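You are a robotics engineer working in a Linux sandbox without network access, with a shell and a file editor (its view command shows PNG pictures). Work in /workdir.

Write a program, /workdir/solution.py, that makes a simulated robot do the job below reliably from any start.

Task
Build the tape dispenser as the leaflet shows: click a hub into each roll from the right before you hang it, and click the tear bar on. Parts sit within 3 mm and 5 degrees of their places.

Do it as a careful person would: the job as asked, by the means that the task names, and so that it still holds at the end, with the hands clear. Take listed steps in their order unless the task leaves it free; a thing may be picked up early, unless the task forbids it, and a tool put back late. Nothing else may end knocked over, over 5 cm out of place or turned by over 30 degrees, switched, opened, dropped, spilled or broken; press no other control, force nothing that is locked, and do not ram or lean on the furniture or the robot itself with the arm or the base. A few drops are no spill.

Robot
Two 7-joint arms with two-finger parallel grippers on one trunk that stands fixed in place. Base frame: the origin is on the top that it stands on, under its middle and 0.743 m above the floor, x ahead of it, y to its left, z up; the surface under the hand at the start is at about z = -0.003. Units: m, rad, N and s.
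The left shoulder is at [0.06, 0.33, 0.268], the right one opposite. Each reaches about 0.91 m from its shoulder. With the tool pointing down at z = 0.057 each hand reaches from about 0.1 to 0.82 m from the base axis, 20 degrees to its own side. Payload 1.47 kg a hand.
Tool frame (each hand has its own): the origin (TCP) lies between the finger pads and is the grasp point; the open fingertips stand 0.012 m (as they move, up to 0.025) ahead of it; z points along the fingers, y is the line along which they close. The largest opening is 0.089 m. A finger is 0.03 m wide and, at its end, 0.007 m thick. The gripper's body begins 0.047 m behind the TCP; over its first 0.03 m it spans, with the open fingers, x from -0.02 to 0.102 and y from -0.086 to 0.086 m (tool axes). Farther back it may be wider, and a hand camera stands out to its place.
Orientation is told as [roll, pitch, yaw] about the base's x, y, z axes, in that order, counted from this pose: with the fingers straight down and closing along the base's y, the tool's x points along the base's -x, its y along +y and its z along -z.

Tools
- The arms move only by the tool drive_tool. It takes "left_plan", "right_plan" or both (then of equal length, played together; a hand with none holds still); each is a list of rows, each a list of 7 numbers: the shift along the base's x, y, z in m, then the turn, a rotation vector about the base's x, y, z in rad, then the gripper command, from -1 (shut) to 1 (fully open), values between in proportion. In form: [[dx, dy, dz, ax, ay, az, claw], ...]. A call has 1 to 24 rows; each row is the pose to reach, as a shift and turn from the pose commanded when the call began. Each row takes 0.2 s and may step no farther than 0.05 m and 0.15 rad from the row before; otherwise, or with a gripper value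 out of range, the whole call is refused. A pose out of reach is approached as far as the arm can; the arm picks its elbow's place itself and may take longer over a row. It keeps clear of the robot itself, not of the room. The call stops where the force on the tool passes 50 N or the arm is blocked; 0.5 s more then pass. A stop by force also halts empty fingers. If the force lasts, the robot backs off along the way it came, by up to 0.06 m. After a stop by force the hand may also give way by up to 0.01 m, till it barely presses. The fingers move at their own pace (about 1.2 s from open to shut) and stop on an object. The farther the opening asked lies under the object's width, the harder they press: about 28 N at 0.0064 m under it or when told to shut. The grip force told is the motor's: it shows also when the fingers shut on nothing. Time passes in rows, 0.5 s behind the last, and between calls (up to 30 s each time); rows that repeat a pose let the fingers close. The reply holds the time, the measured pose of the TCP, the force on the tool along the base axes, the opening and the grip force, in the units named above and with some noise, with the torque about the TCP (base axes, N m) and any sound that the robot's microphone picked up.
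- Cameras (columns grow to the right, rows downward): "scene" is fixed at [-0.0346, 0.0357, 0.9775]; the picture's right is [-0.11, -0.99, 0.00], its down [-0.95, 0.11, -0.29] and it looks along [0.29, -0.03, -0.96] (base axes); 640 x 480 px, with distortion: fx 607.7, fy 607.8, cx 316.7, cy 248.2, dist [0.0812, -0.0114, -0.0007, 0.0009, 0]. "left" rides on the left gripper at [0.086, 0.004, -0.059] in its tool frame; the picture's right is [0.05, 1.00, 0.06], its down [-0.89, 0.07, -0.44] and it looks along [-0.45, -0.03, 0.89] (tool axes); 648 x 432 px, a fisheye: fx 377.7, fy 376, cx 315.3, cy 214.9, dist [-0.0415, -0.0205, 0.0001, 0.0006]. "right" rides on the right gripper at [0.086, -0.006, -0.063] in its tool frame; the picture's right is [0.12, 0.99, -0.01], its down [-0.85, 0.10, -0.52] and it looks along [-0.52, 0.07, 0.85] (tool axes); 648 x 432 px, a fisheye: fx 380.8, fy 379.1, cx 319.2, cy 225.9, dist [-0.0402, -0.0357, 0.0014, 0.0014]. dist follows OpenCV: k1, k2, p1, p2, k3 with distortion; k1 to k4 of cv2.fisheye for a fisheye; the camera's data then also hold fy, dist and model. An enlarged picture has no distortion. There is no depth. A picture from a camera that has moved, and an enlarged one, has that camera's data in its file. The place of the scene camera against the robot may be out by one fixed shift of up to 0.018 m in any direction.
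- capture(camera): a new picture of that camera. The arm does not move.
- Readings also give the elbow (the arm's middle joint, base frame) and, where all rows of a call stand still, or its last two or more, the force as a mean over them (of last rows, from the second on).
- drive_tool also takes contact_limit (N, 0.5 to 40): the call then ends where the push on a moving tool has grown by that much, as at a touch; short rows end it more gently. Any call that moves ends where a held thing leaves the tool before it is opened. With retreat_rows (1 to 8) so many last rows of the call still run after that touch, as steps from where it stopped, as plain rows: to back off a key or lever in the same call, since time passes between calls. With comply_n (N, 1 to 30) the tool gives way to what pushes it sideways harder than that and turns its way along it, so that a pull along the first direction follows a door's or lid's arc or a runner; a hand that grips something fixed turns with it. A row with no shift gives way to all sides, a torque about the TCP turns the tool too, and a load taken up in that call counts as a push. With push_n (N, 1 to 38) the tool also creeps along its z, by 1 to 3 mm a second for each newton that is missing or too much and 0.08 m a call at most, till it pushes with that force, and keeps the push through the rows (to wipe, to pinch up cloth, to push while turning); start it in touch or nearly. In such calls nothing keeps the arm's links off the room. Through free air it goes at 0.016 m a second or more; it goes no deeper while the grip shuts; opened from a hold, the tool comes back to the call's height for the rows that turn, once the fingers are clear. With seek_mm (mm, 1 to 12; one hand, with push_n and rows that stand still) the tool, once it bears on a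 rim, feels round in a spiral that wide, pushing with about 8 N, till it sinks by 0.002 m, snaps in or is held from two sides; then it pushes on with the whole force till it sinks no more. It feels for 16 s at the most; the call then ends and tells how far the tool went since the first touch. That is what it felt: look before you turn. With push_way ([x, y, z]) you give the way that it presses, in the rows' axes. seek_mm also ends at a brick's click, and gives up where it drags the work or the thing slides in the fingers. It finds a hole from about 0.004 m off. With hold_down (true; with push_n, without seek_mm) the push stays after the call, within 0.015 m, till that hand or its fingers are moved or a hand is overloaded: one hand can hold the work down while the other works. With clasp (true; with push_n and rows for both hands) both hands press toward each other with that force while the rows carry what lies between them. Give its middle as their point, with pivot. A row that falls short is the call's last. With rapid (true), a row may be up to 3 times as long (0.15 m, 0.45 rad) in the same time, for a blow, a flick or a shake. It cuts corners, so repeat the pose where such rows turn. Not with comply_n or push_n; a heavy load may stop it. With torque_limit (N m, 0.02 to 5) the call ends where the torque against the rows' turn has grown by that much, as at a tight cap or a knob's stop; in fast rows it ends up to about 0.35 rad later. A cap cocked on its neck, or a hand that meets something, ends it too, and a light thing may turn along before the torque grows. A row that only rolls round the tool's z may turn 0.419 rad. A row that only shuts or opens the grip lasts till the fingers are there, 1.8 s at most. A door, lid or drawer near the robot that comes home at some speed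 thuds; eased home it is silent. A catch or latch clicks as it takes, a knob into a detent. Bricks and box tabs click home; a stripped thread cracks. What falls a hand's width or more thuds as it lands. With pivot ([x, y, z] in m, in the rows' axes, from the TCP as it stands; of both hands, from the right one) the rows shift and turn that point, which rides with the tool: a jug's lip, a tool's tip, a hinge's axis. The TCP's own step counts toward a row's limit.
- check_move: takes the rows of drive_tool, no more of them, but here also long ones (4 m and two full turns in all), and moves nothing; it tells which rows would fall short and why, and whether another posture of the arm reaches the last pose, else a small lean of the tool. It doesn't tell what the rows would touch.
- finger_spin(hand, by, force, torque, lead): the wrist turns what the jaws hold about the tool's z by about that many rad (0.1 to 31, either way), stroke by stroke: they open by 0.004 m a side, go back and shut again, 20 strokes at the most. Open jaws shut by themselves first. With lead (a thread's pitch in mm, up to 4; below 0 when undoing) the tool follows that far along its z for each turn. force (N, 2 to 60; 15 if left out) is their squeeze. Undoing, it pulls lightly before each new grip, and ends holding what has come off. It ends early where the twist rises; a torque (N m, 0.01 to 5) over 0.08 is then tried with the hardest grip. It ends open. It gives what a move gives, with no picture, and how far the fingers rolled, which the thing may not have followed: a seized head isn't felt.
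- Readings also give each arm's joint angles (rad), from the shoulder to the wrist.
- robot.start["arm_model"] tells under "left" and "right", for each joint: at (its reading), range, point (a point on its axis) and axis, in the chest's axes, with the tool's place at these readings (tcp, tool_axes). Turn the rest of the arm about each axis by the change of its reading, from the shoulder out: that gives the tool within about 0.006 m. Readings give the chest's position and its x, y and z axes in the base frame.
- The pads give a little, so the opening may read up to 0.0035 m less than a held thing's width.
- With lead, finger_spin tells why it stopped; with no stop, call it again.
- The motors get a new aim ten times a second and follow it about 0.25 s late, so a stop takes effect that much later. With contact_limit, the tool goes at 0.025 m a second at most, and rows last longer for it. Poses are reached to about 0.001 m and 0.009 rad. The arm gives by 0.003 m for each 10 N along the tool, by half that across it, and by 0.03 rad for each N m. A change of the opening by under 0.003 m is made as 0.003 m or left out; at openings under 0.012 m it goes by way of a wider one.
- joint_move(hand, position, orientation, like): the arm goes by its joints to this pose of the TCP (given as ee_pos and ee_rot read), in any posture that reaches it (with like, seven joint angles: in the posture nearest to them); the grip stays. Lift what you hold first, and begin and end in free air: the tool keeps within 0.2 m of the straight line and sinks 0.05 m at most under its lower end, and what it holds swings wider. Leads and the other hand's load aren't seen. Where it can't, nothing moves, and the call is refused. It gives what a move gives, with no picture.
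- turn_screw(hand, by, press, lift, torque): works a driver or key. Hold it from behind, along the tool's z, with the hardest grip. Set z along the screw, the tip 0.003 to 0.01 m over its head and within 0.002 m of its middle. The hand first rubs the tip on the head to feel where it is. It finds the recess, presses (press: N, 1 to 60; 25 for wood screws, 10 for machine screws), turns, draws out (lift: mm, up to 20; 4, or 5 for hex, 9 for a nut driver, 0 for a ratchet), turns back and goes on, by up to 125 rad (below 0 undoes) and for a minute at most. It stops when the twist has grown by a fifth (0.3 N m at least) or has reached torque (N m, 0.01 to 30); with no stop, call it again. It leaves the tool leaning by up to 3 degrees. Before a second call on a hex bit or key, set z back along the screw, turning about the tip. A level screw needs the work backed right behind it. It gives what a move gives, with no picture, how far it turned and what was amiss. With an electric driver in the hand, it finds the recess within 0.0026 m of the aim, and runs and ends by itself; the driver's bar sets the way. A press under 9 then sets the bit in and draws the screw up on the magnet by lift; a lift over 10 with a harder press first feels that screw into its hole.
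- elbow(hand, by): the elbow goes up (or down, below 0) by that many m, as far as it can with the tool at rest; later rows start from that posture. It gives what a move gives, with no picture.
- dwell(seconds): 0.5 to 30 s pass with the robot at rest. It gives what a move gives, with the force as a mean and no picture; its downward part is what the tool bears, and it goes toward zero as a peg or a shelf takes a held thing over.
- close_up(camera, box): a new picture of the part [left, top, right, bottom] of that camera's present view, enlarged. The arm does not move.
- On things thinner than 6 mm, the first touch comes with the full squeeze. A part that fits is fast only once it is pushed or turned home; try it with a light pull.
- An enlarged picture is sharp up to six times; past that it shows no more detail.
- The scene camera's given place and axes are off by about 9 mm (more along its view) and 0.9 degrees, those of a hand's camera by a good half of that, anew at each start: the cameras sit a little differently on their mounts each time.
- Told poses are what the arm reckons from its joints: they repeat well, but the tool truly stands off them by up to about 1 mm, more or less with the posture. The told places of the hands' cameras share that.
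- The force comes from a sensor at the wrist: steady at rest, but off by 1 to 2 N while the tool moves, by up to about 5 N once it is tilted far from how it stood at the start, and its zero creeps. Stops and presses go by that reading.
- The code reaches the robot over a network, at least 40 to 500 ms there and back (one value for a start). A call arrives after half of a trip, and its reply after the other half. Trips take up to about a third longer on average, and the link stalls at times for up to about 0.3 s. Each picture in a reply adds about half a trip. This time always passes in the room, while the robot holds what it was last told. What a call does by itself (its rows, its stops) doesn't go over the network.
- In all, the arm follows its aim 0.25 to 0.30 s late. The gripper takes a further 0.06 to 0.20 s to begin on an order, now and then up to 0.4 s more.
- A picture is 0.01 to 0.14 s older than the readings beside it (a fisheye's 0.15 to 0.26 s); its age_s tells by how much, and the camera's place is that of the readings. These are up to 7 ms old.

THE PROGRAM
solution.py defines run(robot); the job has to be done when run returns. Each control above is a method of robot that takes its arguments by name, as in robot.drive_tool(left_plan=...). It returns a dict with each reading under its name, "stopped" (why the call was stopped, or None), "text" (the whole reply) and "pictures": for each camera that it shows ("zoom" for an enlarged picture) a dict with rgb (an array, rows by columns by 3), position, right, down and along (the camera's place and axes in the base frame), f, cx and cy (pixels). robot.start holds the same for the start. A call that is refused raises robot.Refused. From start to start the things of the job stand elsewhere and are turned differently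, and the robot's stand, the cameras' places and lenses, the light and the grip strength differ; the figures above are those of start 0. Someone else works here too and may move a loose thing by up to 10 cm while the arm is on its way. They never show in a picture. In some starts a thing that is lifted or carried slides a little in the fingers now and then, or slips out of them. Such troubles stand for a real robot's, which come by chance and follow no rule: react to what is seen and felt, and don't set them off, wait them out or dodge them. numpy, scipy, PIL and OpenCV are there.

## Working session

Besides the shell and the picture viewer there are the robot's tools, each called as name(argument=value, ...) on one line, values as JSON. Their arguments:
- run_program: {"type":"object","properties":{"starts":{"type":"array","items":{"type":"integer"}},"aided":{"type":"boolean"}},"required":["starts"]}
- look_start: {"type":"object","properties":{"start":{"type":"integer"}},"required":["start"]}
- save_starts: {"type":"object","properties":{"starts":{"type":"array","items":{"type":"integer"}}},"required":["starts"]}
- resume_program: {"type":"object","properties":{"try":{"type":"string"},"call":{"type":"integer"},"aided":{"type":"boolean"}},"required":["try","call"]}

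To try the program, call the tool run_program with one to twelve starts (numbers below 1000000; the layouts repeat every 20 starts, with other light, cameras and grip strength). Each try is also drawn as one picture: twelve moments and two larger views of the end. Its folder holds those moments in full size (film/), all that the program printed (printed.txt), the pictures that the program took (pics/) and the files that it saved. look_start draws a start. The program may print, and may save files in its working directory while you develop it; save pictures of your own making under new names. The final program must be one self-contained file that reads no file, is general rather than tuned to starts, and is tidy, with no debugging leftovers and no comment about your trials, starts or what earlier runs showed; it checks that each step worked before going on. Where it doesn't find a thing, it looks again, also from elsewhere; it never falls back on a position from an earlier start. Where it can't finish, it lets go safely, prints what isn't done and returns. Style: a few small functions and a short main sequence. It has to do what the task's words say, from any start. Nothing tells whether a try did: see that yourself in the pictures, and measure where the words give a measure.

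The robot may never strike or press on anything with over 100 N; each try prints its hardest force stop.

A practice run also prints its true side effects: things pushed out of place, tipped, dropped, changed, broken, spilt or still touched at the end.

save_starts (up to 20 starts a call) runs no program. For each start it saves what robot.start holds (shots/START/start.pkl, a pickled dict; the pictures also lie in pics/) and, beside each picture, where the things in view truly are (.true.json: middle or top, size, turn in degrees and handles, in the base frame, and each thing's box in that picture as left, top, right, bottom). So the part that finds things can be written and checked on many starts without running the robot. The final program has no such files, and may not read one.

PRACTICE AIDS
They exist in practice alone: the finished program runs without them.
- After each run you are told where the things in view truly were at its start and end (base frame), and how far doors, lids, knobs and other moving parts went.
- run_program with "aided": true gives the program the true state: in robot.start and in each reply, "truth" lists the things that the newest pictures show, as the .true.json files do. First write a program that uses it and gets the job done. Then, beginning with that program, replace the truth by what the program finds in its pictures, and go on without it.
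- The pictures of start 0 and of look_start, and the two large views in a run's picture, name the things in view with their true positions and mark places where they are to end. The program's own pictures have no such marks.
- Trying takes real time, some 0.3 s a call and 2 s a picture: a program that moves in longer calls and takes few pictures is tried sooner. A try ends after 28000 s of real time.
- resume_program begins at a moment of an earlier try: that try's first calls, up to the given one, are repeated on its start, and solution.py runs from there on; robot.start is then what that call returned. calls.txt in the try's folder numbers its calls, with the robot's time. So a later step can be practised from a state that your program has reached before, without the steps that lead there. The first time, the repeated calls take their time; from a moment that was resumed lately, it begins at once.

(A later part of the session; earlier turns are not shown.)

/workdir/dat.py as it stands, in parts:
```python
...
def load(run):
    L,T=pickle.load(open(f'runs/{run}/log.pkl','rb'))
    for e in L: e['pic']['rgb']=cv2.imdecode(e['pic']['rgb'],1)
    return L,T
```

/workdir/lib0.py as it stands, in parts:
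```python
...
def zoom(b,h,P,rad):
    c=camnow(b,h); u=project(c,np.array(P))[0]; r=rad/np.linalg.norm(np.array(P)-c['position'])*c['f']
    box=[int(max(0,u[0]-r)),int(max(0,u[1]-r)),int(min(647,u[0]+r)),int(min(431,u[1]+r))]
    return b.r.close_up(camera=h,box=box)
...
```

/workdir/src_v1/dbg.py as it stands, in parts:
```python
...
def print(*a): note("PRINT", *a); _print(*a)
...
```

```bash
cd /workdir && sed -n 1,200p runs/015_start5/log.txt | cut -c1-220 | sed -n '60,175p'
```

```text
  view 13 left
confirm base [0.793 0.816] [466 404] [0.076 -0.381 -0.512] [0.001 -0.001 -0.001]
hold tear bar [0.858 0.858 0.655] [0.707 0.908] [161 328] [1.172 0.201 -0.366] [-0.016 -0.002 -0.001]
  #38 l 90.700 [419.200 -50.500 57] [-0.009 -0.005 1.817] F [0.0, 0.0, -0.5] w 16.800 q [0.9, 0.4, -0.1, 2.0, 0.0, 0.7, -0.5] {'contact_limit': 6}
  #39 l 91.900 [418.800 -49 53.700] [0.004 -0.005 1.825] F [0.0, 0.0, -0.5] w 16.800 q [0.9, 0.4, -0.1, 2.0, 0.0, 0.7, -0.5] 
  #40 l 93.100 [418.600 -49.200 54.600] [-0.009 -0.005 1.826] F [-0.2, 0.0, -0.5] w 16.800 q [0.9, 0.4, -0.1, 2.0, 0.0, 0.7, -0.5] 
  #41 l 94.400 [419.100 -50.600 54.200] [-0.009 -0.006 1.817] F [0.0, 0.0, -0.6] w 16.800 q [0.9, 0.4, -0.1, 2.0, 0.0, 0.7, -0.5] 
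KEYS {'stopped in row 2 (left hand)': "the force on the tool changed by as much as was asked; the commanded pose now lies on the row's line, as far along as the tool got"}
  #42 l 95.600 [419.400 -49.700 51.900] [-0.002 0 1.826] F [0.1, -0.8, 0.3] w 16.800 q [0.9, 0.4, -0.1, 2.0, 0.0, 0.7, -0.5] {'contact_limit': 5} stopped in row 2 (left hand): the force on the tool changed by as much as 
KEYS {'stopped in row 12 (left hand)': "the force on the tool changed by as much as was asked; the commanded pose now lies on the row's line, as far along as the tool got"}
  #43 l 98.900 [419.300 -50.200 42.700] [-0.007 0.002 1.822] F [0.3, -1.1, 0.9] w 16.800 q [0.9, 0.4, -0.1, 2.0, 0.0, 0.7, -0.5] {'contact_limit': 5} stopped in row 12 (left hand): the force on the tool changed by as muc
SHORT tear bar [0.430 -0.583 2.823]
KEYS {'heard': 'snap'}
  #44 l 101.300 [419.800 -50.600 41.300] [-0.005 0 1.820] F [-10.1, 9.0, 29.3] w 16.800 q [0.9, 0.4, -0.1, 2.0, 0.0, 0.7, -0.5] {'push_n': 30} heard: snap
SHORT tear bar [0.930 -0.983 1.423]
  #45 l 103.700 [419.600 -50.400 41.300] [-0.007 0 1.822] F [-0.1, -0.1, 0.3] w 27.200 q [0.9, 0.4, -0.1, 2.0, 0.0, 0.7, -0.5] 
  #46 l 105.500 [418.900 -49.200 86.900] [-0.007 0.002 1.822] F [-0.1, 0.0, -0.1] w 27.200 q [0.9, 0.4, -0.1, 2.0, 0.0, 0.8, -0.5] 
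PRINT the left hand did not arrive (None)
  #47 r 107.600 [370 -480.800 299.800] [0.167 0.251 -0.972] F [0.1, 0.0, 0.0] w 88.800 q [0.7, -0.7, -1.0, 2.2, -0.3, 1.5, -2.3] 
chose left 1.655
  #49 r 109.500 [370.400 -488.200 299.600] [0.167 0.251 -0.990] F [0.3, -0.3, 0.4] w 88.800 q [0.7, -0.7, -1.0, 2.1, -0.3, 1.5, -2.3] 
  #50 l 115.100 [288.500 -230.800 144.400] [0.002 -0.007 -1.564] F [0.2, -0.2, 0.1] w 88.800 q [1.4, 0.5, -0.3, 1.6, 0.2, 1.1, 2.6] 
  #51 l 116.600 [282.100 -239 144] [0 -0.009 -1.436] F [0.2, 0.0, 0.2] w 88.800 q [1.5, 0.6, -0.3, 1.5, 0.2, 1.1, 2.8] 
  view 14 left
confirm yellow roll [0.847] [234] [-1.680 0.623 -0.311] [-0.012 0.061 -0.004]
  #53 l 118.900 [343.200 -228.100 101.200] [-0.063 -0.003 -1.436] F [0.1, -0.2, 0.0] w 88.800 q [1.3, 0.7, -0.3, 1.5, 0.3, 1.1, 2.6] 
  view 15 left
confirm yellow roll [0.850 0.801] [234 233] [0.326 0.118 0.034] [-0.002 0.008 -0]
  #55 l 121 [343.200 -228.200 101.500] [-0.061 -0.003 -1.436] F [0.2, -0.3, 0.1] w 83.700 q [1.3, 0.7, -0.3, 1.5, 0.3, 1.1, 2.6] 
  #56 l 122.200 [343.500 -228.900 93] [-0.066 -0.010 -1.437] F [0.0, 0.1, 0.2] w 83.700 q [1.3, 0.7, -0.3, 1.5, 0.3, 1.0, 2.6] 
  #57 l 123.600 [343.500 -228.900 93] [-0.078 -0.012 -1.445] F [-0.2, -0.1, 0.0] w 83.700 q [1.3, 0.7, -0.3, 1.5, 0.3, 1.0, 2.6] 
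  #58 l 124.800 [343.400 -228.800 92.900] [-0.066 -0.011 -1.437] F [-0.1, 0.0, 0.0] w 83.700 q [1.3, 0.7, -0.3, 1.5, 0.3, 1.0, 2.6] 
  #59 l 128.200 [340.300 -229.900 47.700] [-0.075 -0.005 -1.437] F [-0.1, -0.2, 0.0] w 83.700 q [1.3, 0.8, -0.3, 1.5, 0.4, 1.0, 2.6] {'contact_limit': 6}
  #60 l 130.200 [340.600 -229.800 48] [-0.074 -0.005 -1.437] F [0.0, 0.0, 0.5] w 73.900 q [1.3, 0.8, -0.3, 1.5, 0.4, 1.0, 2.6] 
  #61 l 131.800 [340.600 -229.500 67.900] [-0.074 -0.005 -1.437] F [0.1, -0.1, -0.9] w 73.900 q [1.3, 0.7, -0.3, 1.5, 0.3, 1.0, 2.6] 
  #62 l 137.800 [357.400 58.300 246.200] [0.138 0.124 2.225] F [0.1, -0.1, -0.6] w 73.900 q [1.1, -0.3, -0.4, 2.3, 0.0, 1.0, -0.2] 
  #63 l 142 [369.700 263.600 300.100] [-0.279 0.099 0.321] F [-0.2, -0.2, -0.8] w 73.900 q [1.2, -1.0, -0.8, 2.4, -0.5, 1.4, -2.1] 
chose right 0.001
  #65 r 145.100 [400.200 -299 144.700] [-0.005 -0.024 -1.436] F [0.3, -0.3, -0.3] w 88.800 q [0.7, -0.4, -0.6, 2.6, -0.3, 0.9, -1.4] 
  view 16 right
confirm hub [0.900] [275] [-0.724 0.344 0.460] [0.025 -0.012 -0.003]
  #67 r 147.400 [458.700 -292.400 80.100] [0.012 0 -1.436] F [0.1, -0.4, 0.2] w 80.100 q [0.7, 0.0, -0.6, 2.5, 0.0, 0.6, -1.6] 
  view 17 right
confirm hub [0.895 0.868] [274 255] [0.143 -0.105 0.130] [0.002 -0.008 -0]
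  #69 r 149.900 [458.500 -292.300 80.200] [0.012 0 -1.436] F [0.0, -0.5, 0.1] w 50.100 q [0.7, 0.0, -0.6, 2.5, 0.0, 0.6, -1.6] 
  #70 r 151.100 [459 -292.600 72.500] [0.024 0.002 -1.436] F [0.2, -0.2, 0.0] w 50.100 q [0.7, 0.0, -0.6, 2.5, 0.1, 0.6, -1.7] 
  #71 r 152.300 [458.800 -292.500 71.400] [0.024 0.002 -1.436] F [0.2, -0.3, 0.2] w 50.100 q [0.7, 0.1, -0.6, 2.5, 0.1, 0.6, -1.7] 
  #72 r 153.500 [459.100 -291.600 72.400] [0.024 0.002 -1.436] F [0.2, -0.4, 0.0] w 50.100 q [0.7, 0.0, -0.6, 2.5, 0.1, 0.6, -1.7] 
  #73 r 156.100 [459.600 -291.900 42.500] [0.024 -0.011 -1.436] F [0.3, 0.0, 0.1] w 50.100 q [0.7, 0.2, -0.6, 2.5, 0.2, 0.5, -1.7] {'contact_limit': 6}
  #74 r 158.200 [459.500 -291.800 42.700] [0.026 -0.010 -1.437] F [0.2, -0.1, 0.3] w 40.300 q [0.7, 0.2, -0.6, 2.5, 0.2, 0.5, -1.7] 
  #75 r 159.800 [459.300 -291.800 62.700] [0.026 -0.010 -1.437] F [0.3, -0.2, -0.5] w 40.300 q [0.7, 0.1, -0.6, 2.5, 0.1, 0.5, -1.7] 
  #76 r 163.200 [369.900 -396.800 299.800] [0.220 0.208 -0.724] F [0.2, -0.2, -0.1] w 40.300 q [0.7, -0.8, -0.8, 2.3, -0.2, 1.5, -2.3] 
  #77 l 166.400 [330.200 8.700 189.200] [-1.054 0.002 -0.004] F [0.3, 0.3, -0.6] w 73.900 q [1.9, -1.1, -1.6, 2.8, -0.6, 0.1, -2.4] 
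  #78 r 170.900 [254.100 -14.400 192.900] [1.075 -0.007 -0.009] F [0.0, -0.1, -0.2] w 40.300 q [1.7, -1.0, -1.3, 3.1, -0.3, -0.1, -2.5] 
  view 18 right
  view 19 left
confirm yellow roll [0.243 0.676] [77 244] [-0.002 -0.647 -0.475] [-0.034 0.001 -0]
confirm hub [0.862 0.741] [212 212] [0.932 -0.509 -0.316] [0.004 -0.012 0.007]
  #81 r 173.300 [273.700 -15.200 192.300] [1.077 0.014 -0.018] F [0.1, -0.5, 0.0] w 40.300 q [1.8, -1.0, -1.4, 3.0, -0.3, -0.1, -2.5] 
  view 20 right
  view 21 left
confirm yellow roll [0.210 0.600] [69 206] [0.107 0.068 -0.014] [-0.002 -0.002 0.001]
confirm hub [0.835 0.709] [191 220] [-0.886 0.585 0.161] [0.005 -0 0.002]
  #84 r 175.500 [278 -15 192.200] [1.072 0.005 -0.018] F [0.0, -0.5, 0.0] w 40.300 q [1.8, -1.0, -1.4, 3.0, -0.3, -0.1, -2.5] 
  #85 r 176.700 [278.400 -15.200 193] [1.063 0.011 -0.019] F [0.2, -0.7, -0.3] w 40.300 q [1.8, -1.0, -1.4, 3.0, -0.3, -0.1, -2.5] 
  #86 r 177.900 [278 -15.200 192] [1.072 0.007 -0.017] F [0.0, -0.5, -0.3] w 40.300 q [1.8, -1.0, -1.4, 3.0, -0.3, -0.1, -2.5] 
  #87 r 180.600 [288.500 -14.800 192.400] [1.072 0.007 -0.019] F [-0.4, -1.4, -0.2] w 40.300 q [1.8, -1.0, -1.4, 3.0, -0.3, -0.1, -2.5] {'contact_limit': 15}
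at 18 [18.638 -0.074 -0.075] F [0.398 0.478 -1.332]
  #88 r 182.600 [295.200 -16.100 192.600] [1.061 0.012 -0.028] F [0.2, -1.8, -0.6] w 40.300 q [1.8, -1.0, -1.4, 3.0, -0.3, -0.0, -2.5] {'contact_limit': 15}
at 12 [11.440 0.522 -1.572] F [-0.203 0.312 -1.871]
  #89 r 184 [297.300 -15.100 192.100] [1.070 0.007 -0.016] F [-1.2, -3.9, -0.5] w 40.300 q [1.8, -1.0, -1.4, 3.0, -0.3, -0.0, -2.5] {'contact_limit': 15}
at 9 [10.813 0.042 -0.935] F [1.194 1.382 -3.683]
  #90 r 185.400 [300.100 -15.500 192.900] [1.070 0.009 -0.016] F [-1.3, -3.6, -1.4] w 40.300 q [1.8, -1.0, -1.4, 3.0, -0.3, -0.0, -2.5] {'contact_limit': 15}
at 7 [8.230 0.517 -1.125] F [1.293 0.446 -3.839]
  #91 r 186.900 [301.400 -15.200 192.600] [1.070 0.007 -0.016] F [-1.5, -4.6, -0.6] w 40.300 q [1.8, -1.0, -1.4, 3.0, -0.3, -0.0, -2.5] {'contact_limit': 15}
at 5 [7.102 0.467 -1.159] F [1.493 1.621 -4.349]
  #92 r 188.800 [301.500 -14.700 192.600] [1.070 0.006 -0.016] F [-2.0, 0.1, -0.3] w 52.400 q [1.8, -1.0, -1.4, 3.0, -0.3, -0.0, -2.5] 
  #93 r 190.700 [285.500 -15.200 192.600] [1.063 0.009 -0.017] F [0.2, -0.6, -0.1] w 52.400 q [1.8, -1.0, -1.4, 3.0, -0.3, -0.1, -2.5] 
  #94 r 192.900 [285.600 -15.200 192.600] [1.063 0.009 -0.017] F [0.3, -0.5, -0.1] w 16.500 q [1.8, -1.0, -1.4, 3.0, -0.3, -0.1, -2.5] 
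  #95 l 194.100 [327.800 9 189.800] [-1.055 0.002 -0.004] F [0.5, 0.0, -0.6] w 73.900 q [1.9, -1.1, -1.6, 2.8, -0.6, 0.1, -2.3] 
push [15.987 -0.361 -0.363] F [-0.301 0.458 -0.436]
  #96 l 195.300 [326.200 8.300 189.300] [-1.055 0.002 -0.004] F [0.5, 0.2, -0.5] w 73.900 q [1.9, -1.1, -1.6, 2.8, -0.6, 0.0, -2.3] 
push [12.888 -0.287 0.360] F [-0.201 0.234 -0.442]
  #97 l 196.500 [325.500 9 189.100] [-1.055 0.002 -0.004] F [0.4, 0.1, -0.4] w 73.900 q [1.9, -1.1, -1.6, 2.8, -0.6, 0.0, -2.3] 
push [11.486 0.450 -0.606] F [-0.301 0.411 -0.348]
  #98 l 197.700 [323.900 8.300 189] [-1.055 0.002 -0.004] F [0.5, 0.2, -0.7] w 73.900 q [1.9, -1.1, -1.6, 2.8, -0.6, 0.0, -2.3] 
push [8.588 -0.556 0.451] F [0.200 0.582 -0.032]
  #99 l 198.900 [323.400 9 189.500] [-1.055 0.002 -0.004] F [0.6, 0.1, -0.7] w 73.900 q [1.9, -1.1, -1.6, 2.8, -0.6, 0.0, -2.3] 
push [8.386 -0.672 -0.401] F [0.600 0.676 -0.209]
  #100 l 200.200 [323.500 9 189.100] [-1.055 0 -0.002] F [3.2, 0.5, -1.2] w 73.900 q [1.9, -1.1, -1.6, 2.8, -0.6, 0.0, -2.3] 
push [8.270 -0.722 -0.104] F [3 1.216 -0.380]
  #101 l 201.400 [323.300 9.300 189.400] [-1.056 0 0] F [4.0, -0.1, -0.5] w 73.900 q [1.9, -1.1, -1.6, 2.9, -0.6, 0.0, -2.3] 
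push [8.218 -0.734 -0.165] F [3.700 0.275 -0.313]
  #102 l 202.600 [323.300 9.200 189.300] [-1.055 0 0] F [5.0, 0.4, -1.5] w 73.900 q [1.9, -1.1, -1.6, 2.9, -0.6, 0.0, -2.3] 
push [8.148 -0.875 -0.308] F [4.800 1.350 -0.424]
  #103 l 203.800 [323.400 9.500 189.600] [-1.056 0 0.004] F [6.2, 0.8, -1.4] w 73.900 q [1.9, -1.1, -1.6, 2.9, -0.6, 0.0, -2.3] 
push [8.138 -0.907 -0.315] F [5.899 1.314 -0.785]
  #104 l 205 [323.200 9.900 189.500] [-1.054 -0.002 0.005] F [7.7, 0.0, -2.7] w 73.900 q [1.9, -1.0, -1.6, 2.9, -0.6, 0.0, -2.3] 
push [8.093 -1.020 -0.668] F [7.301 2.047 0.392]
  #105 l 206.300 [323.100 10.400 189.600] [-1.056 -0.002 0.007] F [9.4, 0.7, -2.3] w 73.900 q [1.9, -1.0, -1.6, 2.9, -0.6, 0.0, -2.3] 
push [8.064 -0.614 -0.456] F [8.899 2.160 -0.681]
  #106 l 207.600 [323.300 10.400 189.300] [-1.054 -0.002 0.009] F [10.5, 1.3, -3.6] w 73.900 q [1.9, -1.0, -1.6, 2.9, -0.6, 0.0, -2.3] 
push [7.975 -0.755 -0.528] F [10 3.631 -0.470]
  #107 l 208.800 [323.300 10.300 189.200] [-1.056 -0.002 0.010] F [11.5, -0.2, -2.7] w 73.900 q [1.9, -1.0, -1.6, 2.9, -0.6, 0.0, -2.3] 
push [8.049 -0.672 -0.130] F [10.901 2.134 0.433]
  #108 l 210 [323.100 10.500 189.400] [-1.054 -0.004 0.012] F [12.9, 0.2, -3.2] w 73.900 q [1.9, -1.0, -1.6, 2.9, -0.6, 0.0, -2.3] 
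push [7.994 -0.742 -0.138] F [12.501 2.628 0.352]
  #109 l 211.200 [323.200 10.700 189.500] [-1.054 -0.004 0.014] F [14.6, 0.5, -3.6] w 73.900 q [1.9, -1.0, -1.6, 2.9, -0.6, 0.0, -2.3] 
push [7.973 -0.746 -0.132] F [13.902 3.339 0.500]
  #110 l 212.500 [323.400 11.200 189.100] [-1.054 -0.004 0.016] F [15.9, 0.8, -5.2] w 73.900 q [1.9, -1.0, -1.6, 2.9, -0.6, 0.0, -2.3] 
push [7.731 -0.628 -0.571] F [15.003 4.758 1.023]
  #111 l 213.700 [323.300 11.700 189.400] [-1.054 -0.003 0.018] F [16.8, 1.4, -4.4] w 73.900 q [1.9, -1.0, -1.6, 2.9, -0.6, 0.0, -2.3] 
push [7.743 -0.554 -0.514] F [16.001 4.332 0.117]
  #112 l 214.900 [323.100 12 189.300] [-1.054 -0.005 0.021] F [18.1, 1.0, -5.1] w 73.900 q [1.9, -1.0, -1.6, 2.9, -0.6, 0.0, -2.3] 
push [7.725 -0.540 -0.292] F [17.602 4.903 0.530]
  #113 l 216.200 [323.200 11.800 189.300] [-1.054 -0.005 0.021] F [19.1, 1.4, -5.7] w 73.900 q [1.9, -1.0, -1.6, 2.9, -0.6, 0.0, -2.3] 
```

```bash
cd /workdir && python3 - <<'E'
import pickle,numpy as np
s=pickle.load(open('shots/0/start.pkl','rb'))
print(s['arm_model']['left']['range'])
print([k for k in s.keys()])
E
grep -h "^reach" runs/*/log.txt | cut -c1-330 | sort | uniq | head -8; grep -h -i "out of reach" runs/*/log.txt runs/01[678]*/printed.txt | cut -c1-400 | head -4; python3 -c "
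import cv2,glob
for f in sorted(glob.glob('/workdir/runs/015_start5/pics/*zoom.png'))[::5]: print(cv2.imread(f).shape)"; nproc
```

```text
[[-3.05433, 3.05433], [-2.02458, 2.05949], [-3.05433, 3.05433], [-0.05236, 3.15905], [-3.05433, 3.05433], [-1.65806, 3.10669], [-3.05433, 3.05433]]
['stopped', 'text', 't', 'left_ee_pos', 'left_ee_rot', 'left_ft_force', 'left_wrist_torque', 'left_width', 'left_grasp_force', 'left_joint angles', 'left_elbow', 'right_ee_pos', 'right_ee_rot', 'right_ft_force', 'right_wrist_torque', 'right_width', 'right_grasp_force', 'right_joint angles', 'right_elbow', 'chest position', 'chest axes', 'pictures', 'arm_model']
reach left [0.304 -0.017 0.071] left hand would fall short: row 5, 6 (row 5: the arm would meet the robot's body; short by 0.001 m and 0.524 rad; another posture of the arm reaches the last pose)
reach left [0.354 -0.220 0.050] left hand would fall short: row 5, 6, 7 (row 5: joint 7 at its end (1 is at the shoulder); short by 0.017 m and 0.82 rad; another posture of the arm reaches the last pose)
reach left [0.356 -0.220 0.050] left hand would fall short: row 5, 6, 7 (row 5: joint 7 at its end (1 is at the shoulder); short by 0.018 m and 0.855 rad; another posture of the arm reaches the last pose)
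reach right [0.214 -0.339 0.042] right hand would fall short: row 5, 6, 7 (row 5: the arm would meet the robot's body; short by 0.031 m and 0.489 rad; no clear posture reaches the last pose from here)
reach right [0.214 -0.339 0.043] right hand would fall short: row 5, 6, 7 (row 5: the arm would meet the robot's body; short by 0.031 m and 0.489 rad; no clear posture reaches the last pose from here)
reach right [0.219 -0.340 0.045] right hand would fall short: row 3, 4 (row 3: joint 2, 4 at its end (1 is at the shoulder); short by 0.031 m and 0.105 rad; no clear posture reaches the last pose from here; it does with the tool turned by [0.052, 0.524, 0.0] rad about the base axes)
reach right [0.219 -0.340 0.045] right hand would fall short: row 3, 4 (row 3: joint 2, 4 at its end (1 is at the shoulder); short by 0.032 m and 0.105 rad; no clear posture reaches the last pose from here; it does with the tool turned by [0.035, 0.524, -0.017] rad about the base axes)
reach right [0.219 -0.340 0.045] right hand would fall short: row 6, 7 (row 6: the arm would meet the robot's body; short by 0.017 m and 1.885 rad; no clear posture reaches the last pose from here; it does with the tool turned by [-0.314, 0.401, -0.14] rad about the base axes)
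25.0 [0.372, -0.621, -0.351, 2.386, 0.099, 1.326, -2.674] [-0.055, 0.3941, 0.535] [0.3699, 0.2882, 0.2997] ['left hand out of reach, approached as far as the arm can: row 1']
26.1 [0.194, -0.59, -0.215, 2.382, 0.185, 1.342, -2.759] [-0.056, 0.3641, 0.54] [0.37, 0.2883, 0.2999] ['left hand out of reach, approached as far as the arm can: row 1']
27.1 [0.194, -0.59, -0.216, 2.382, 0.183, 1.342, -2.759] [-0.056, 0.3641, 0.54] [0.37, 0.2883, 0.2999] ['left hand out of reach, approached as far as the arm can: row 1']
28.5 [0.182, -0.565, -0.405, 2.325, 0.079, 1.395, -2.644] [-0.0511, -0.3709, 0.5409] [0.3706, -0.3707, 0.3004] ['right hand out of reach, approached as far as the arm can: row 1']
(648, 648, 3)
(648, 648, 3)
(648, 648, 3)
(648, 648, 3)
(648, 648, 3)
2
```

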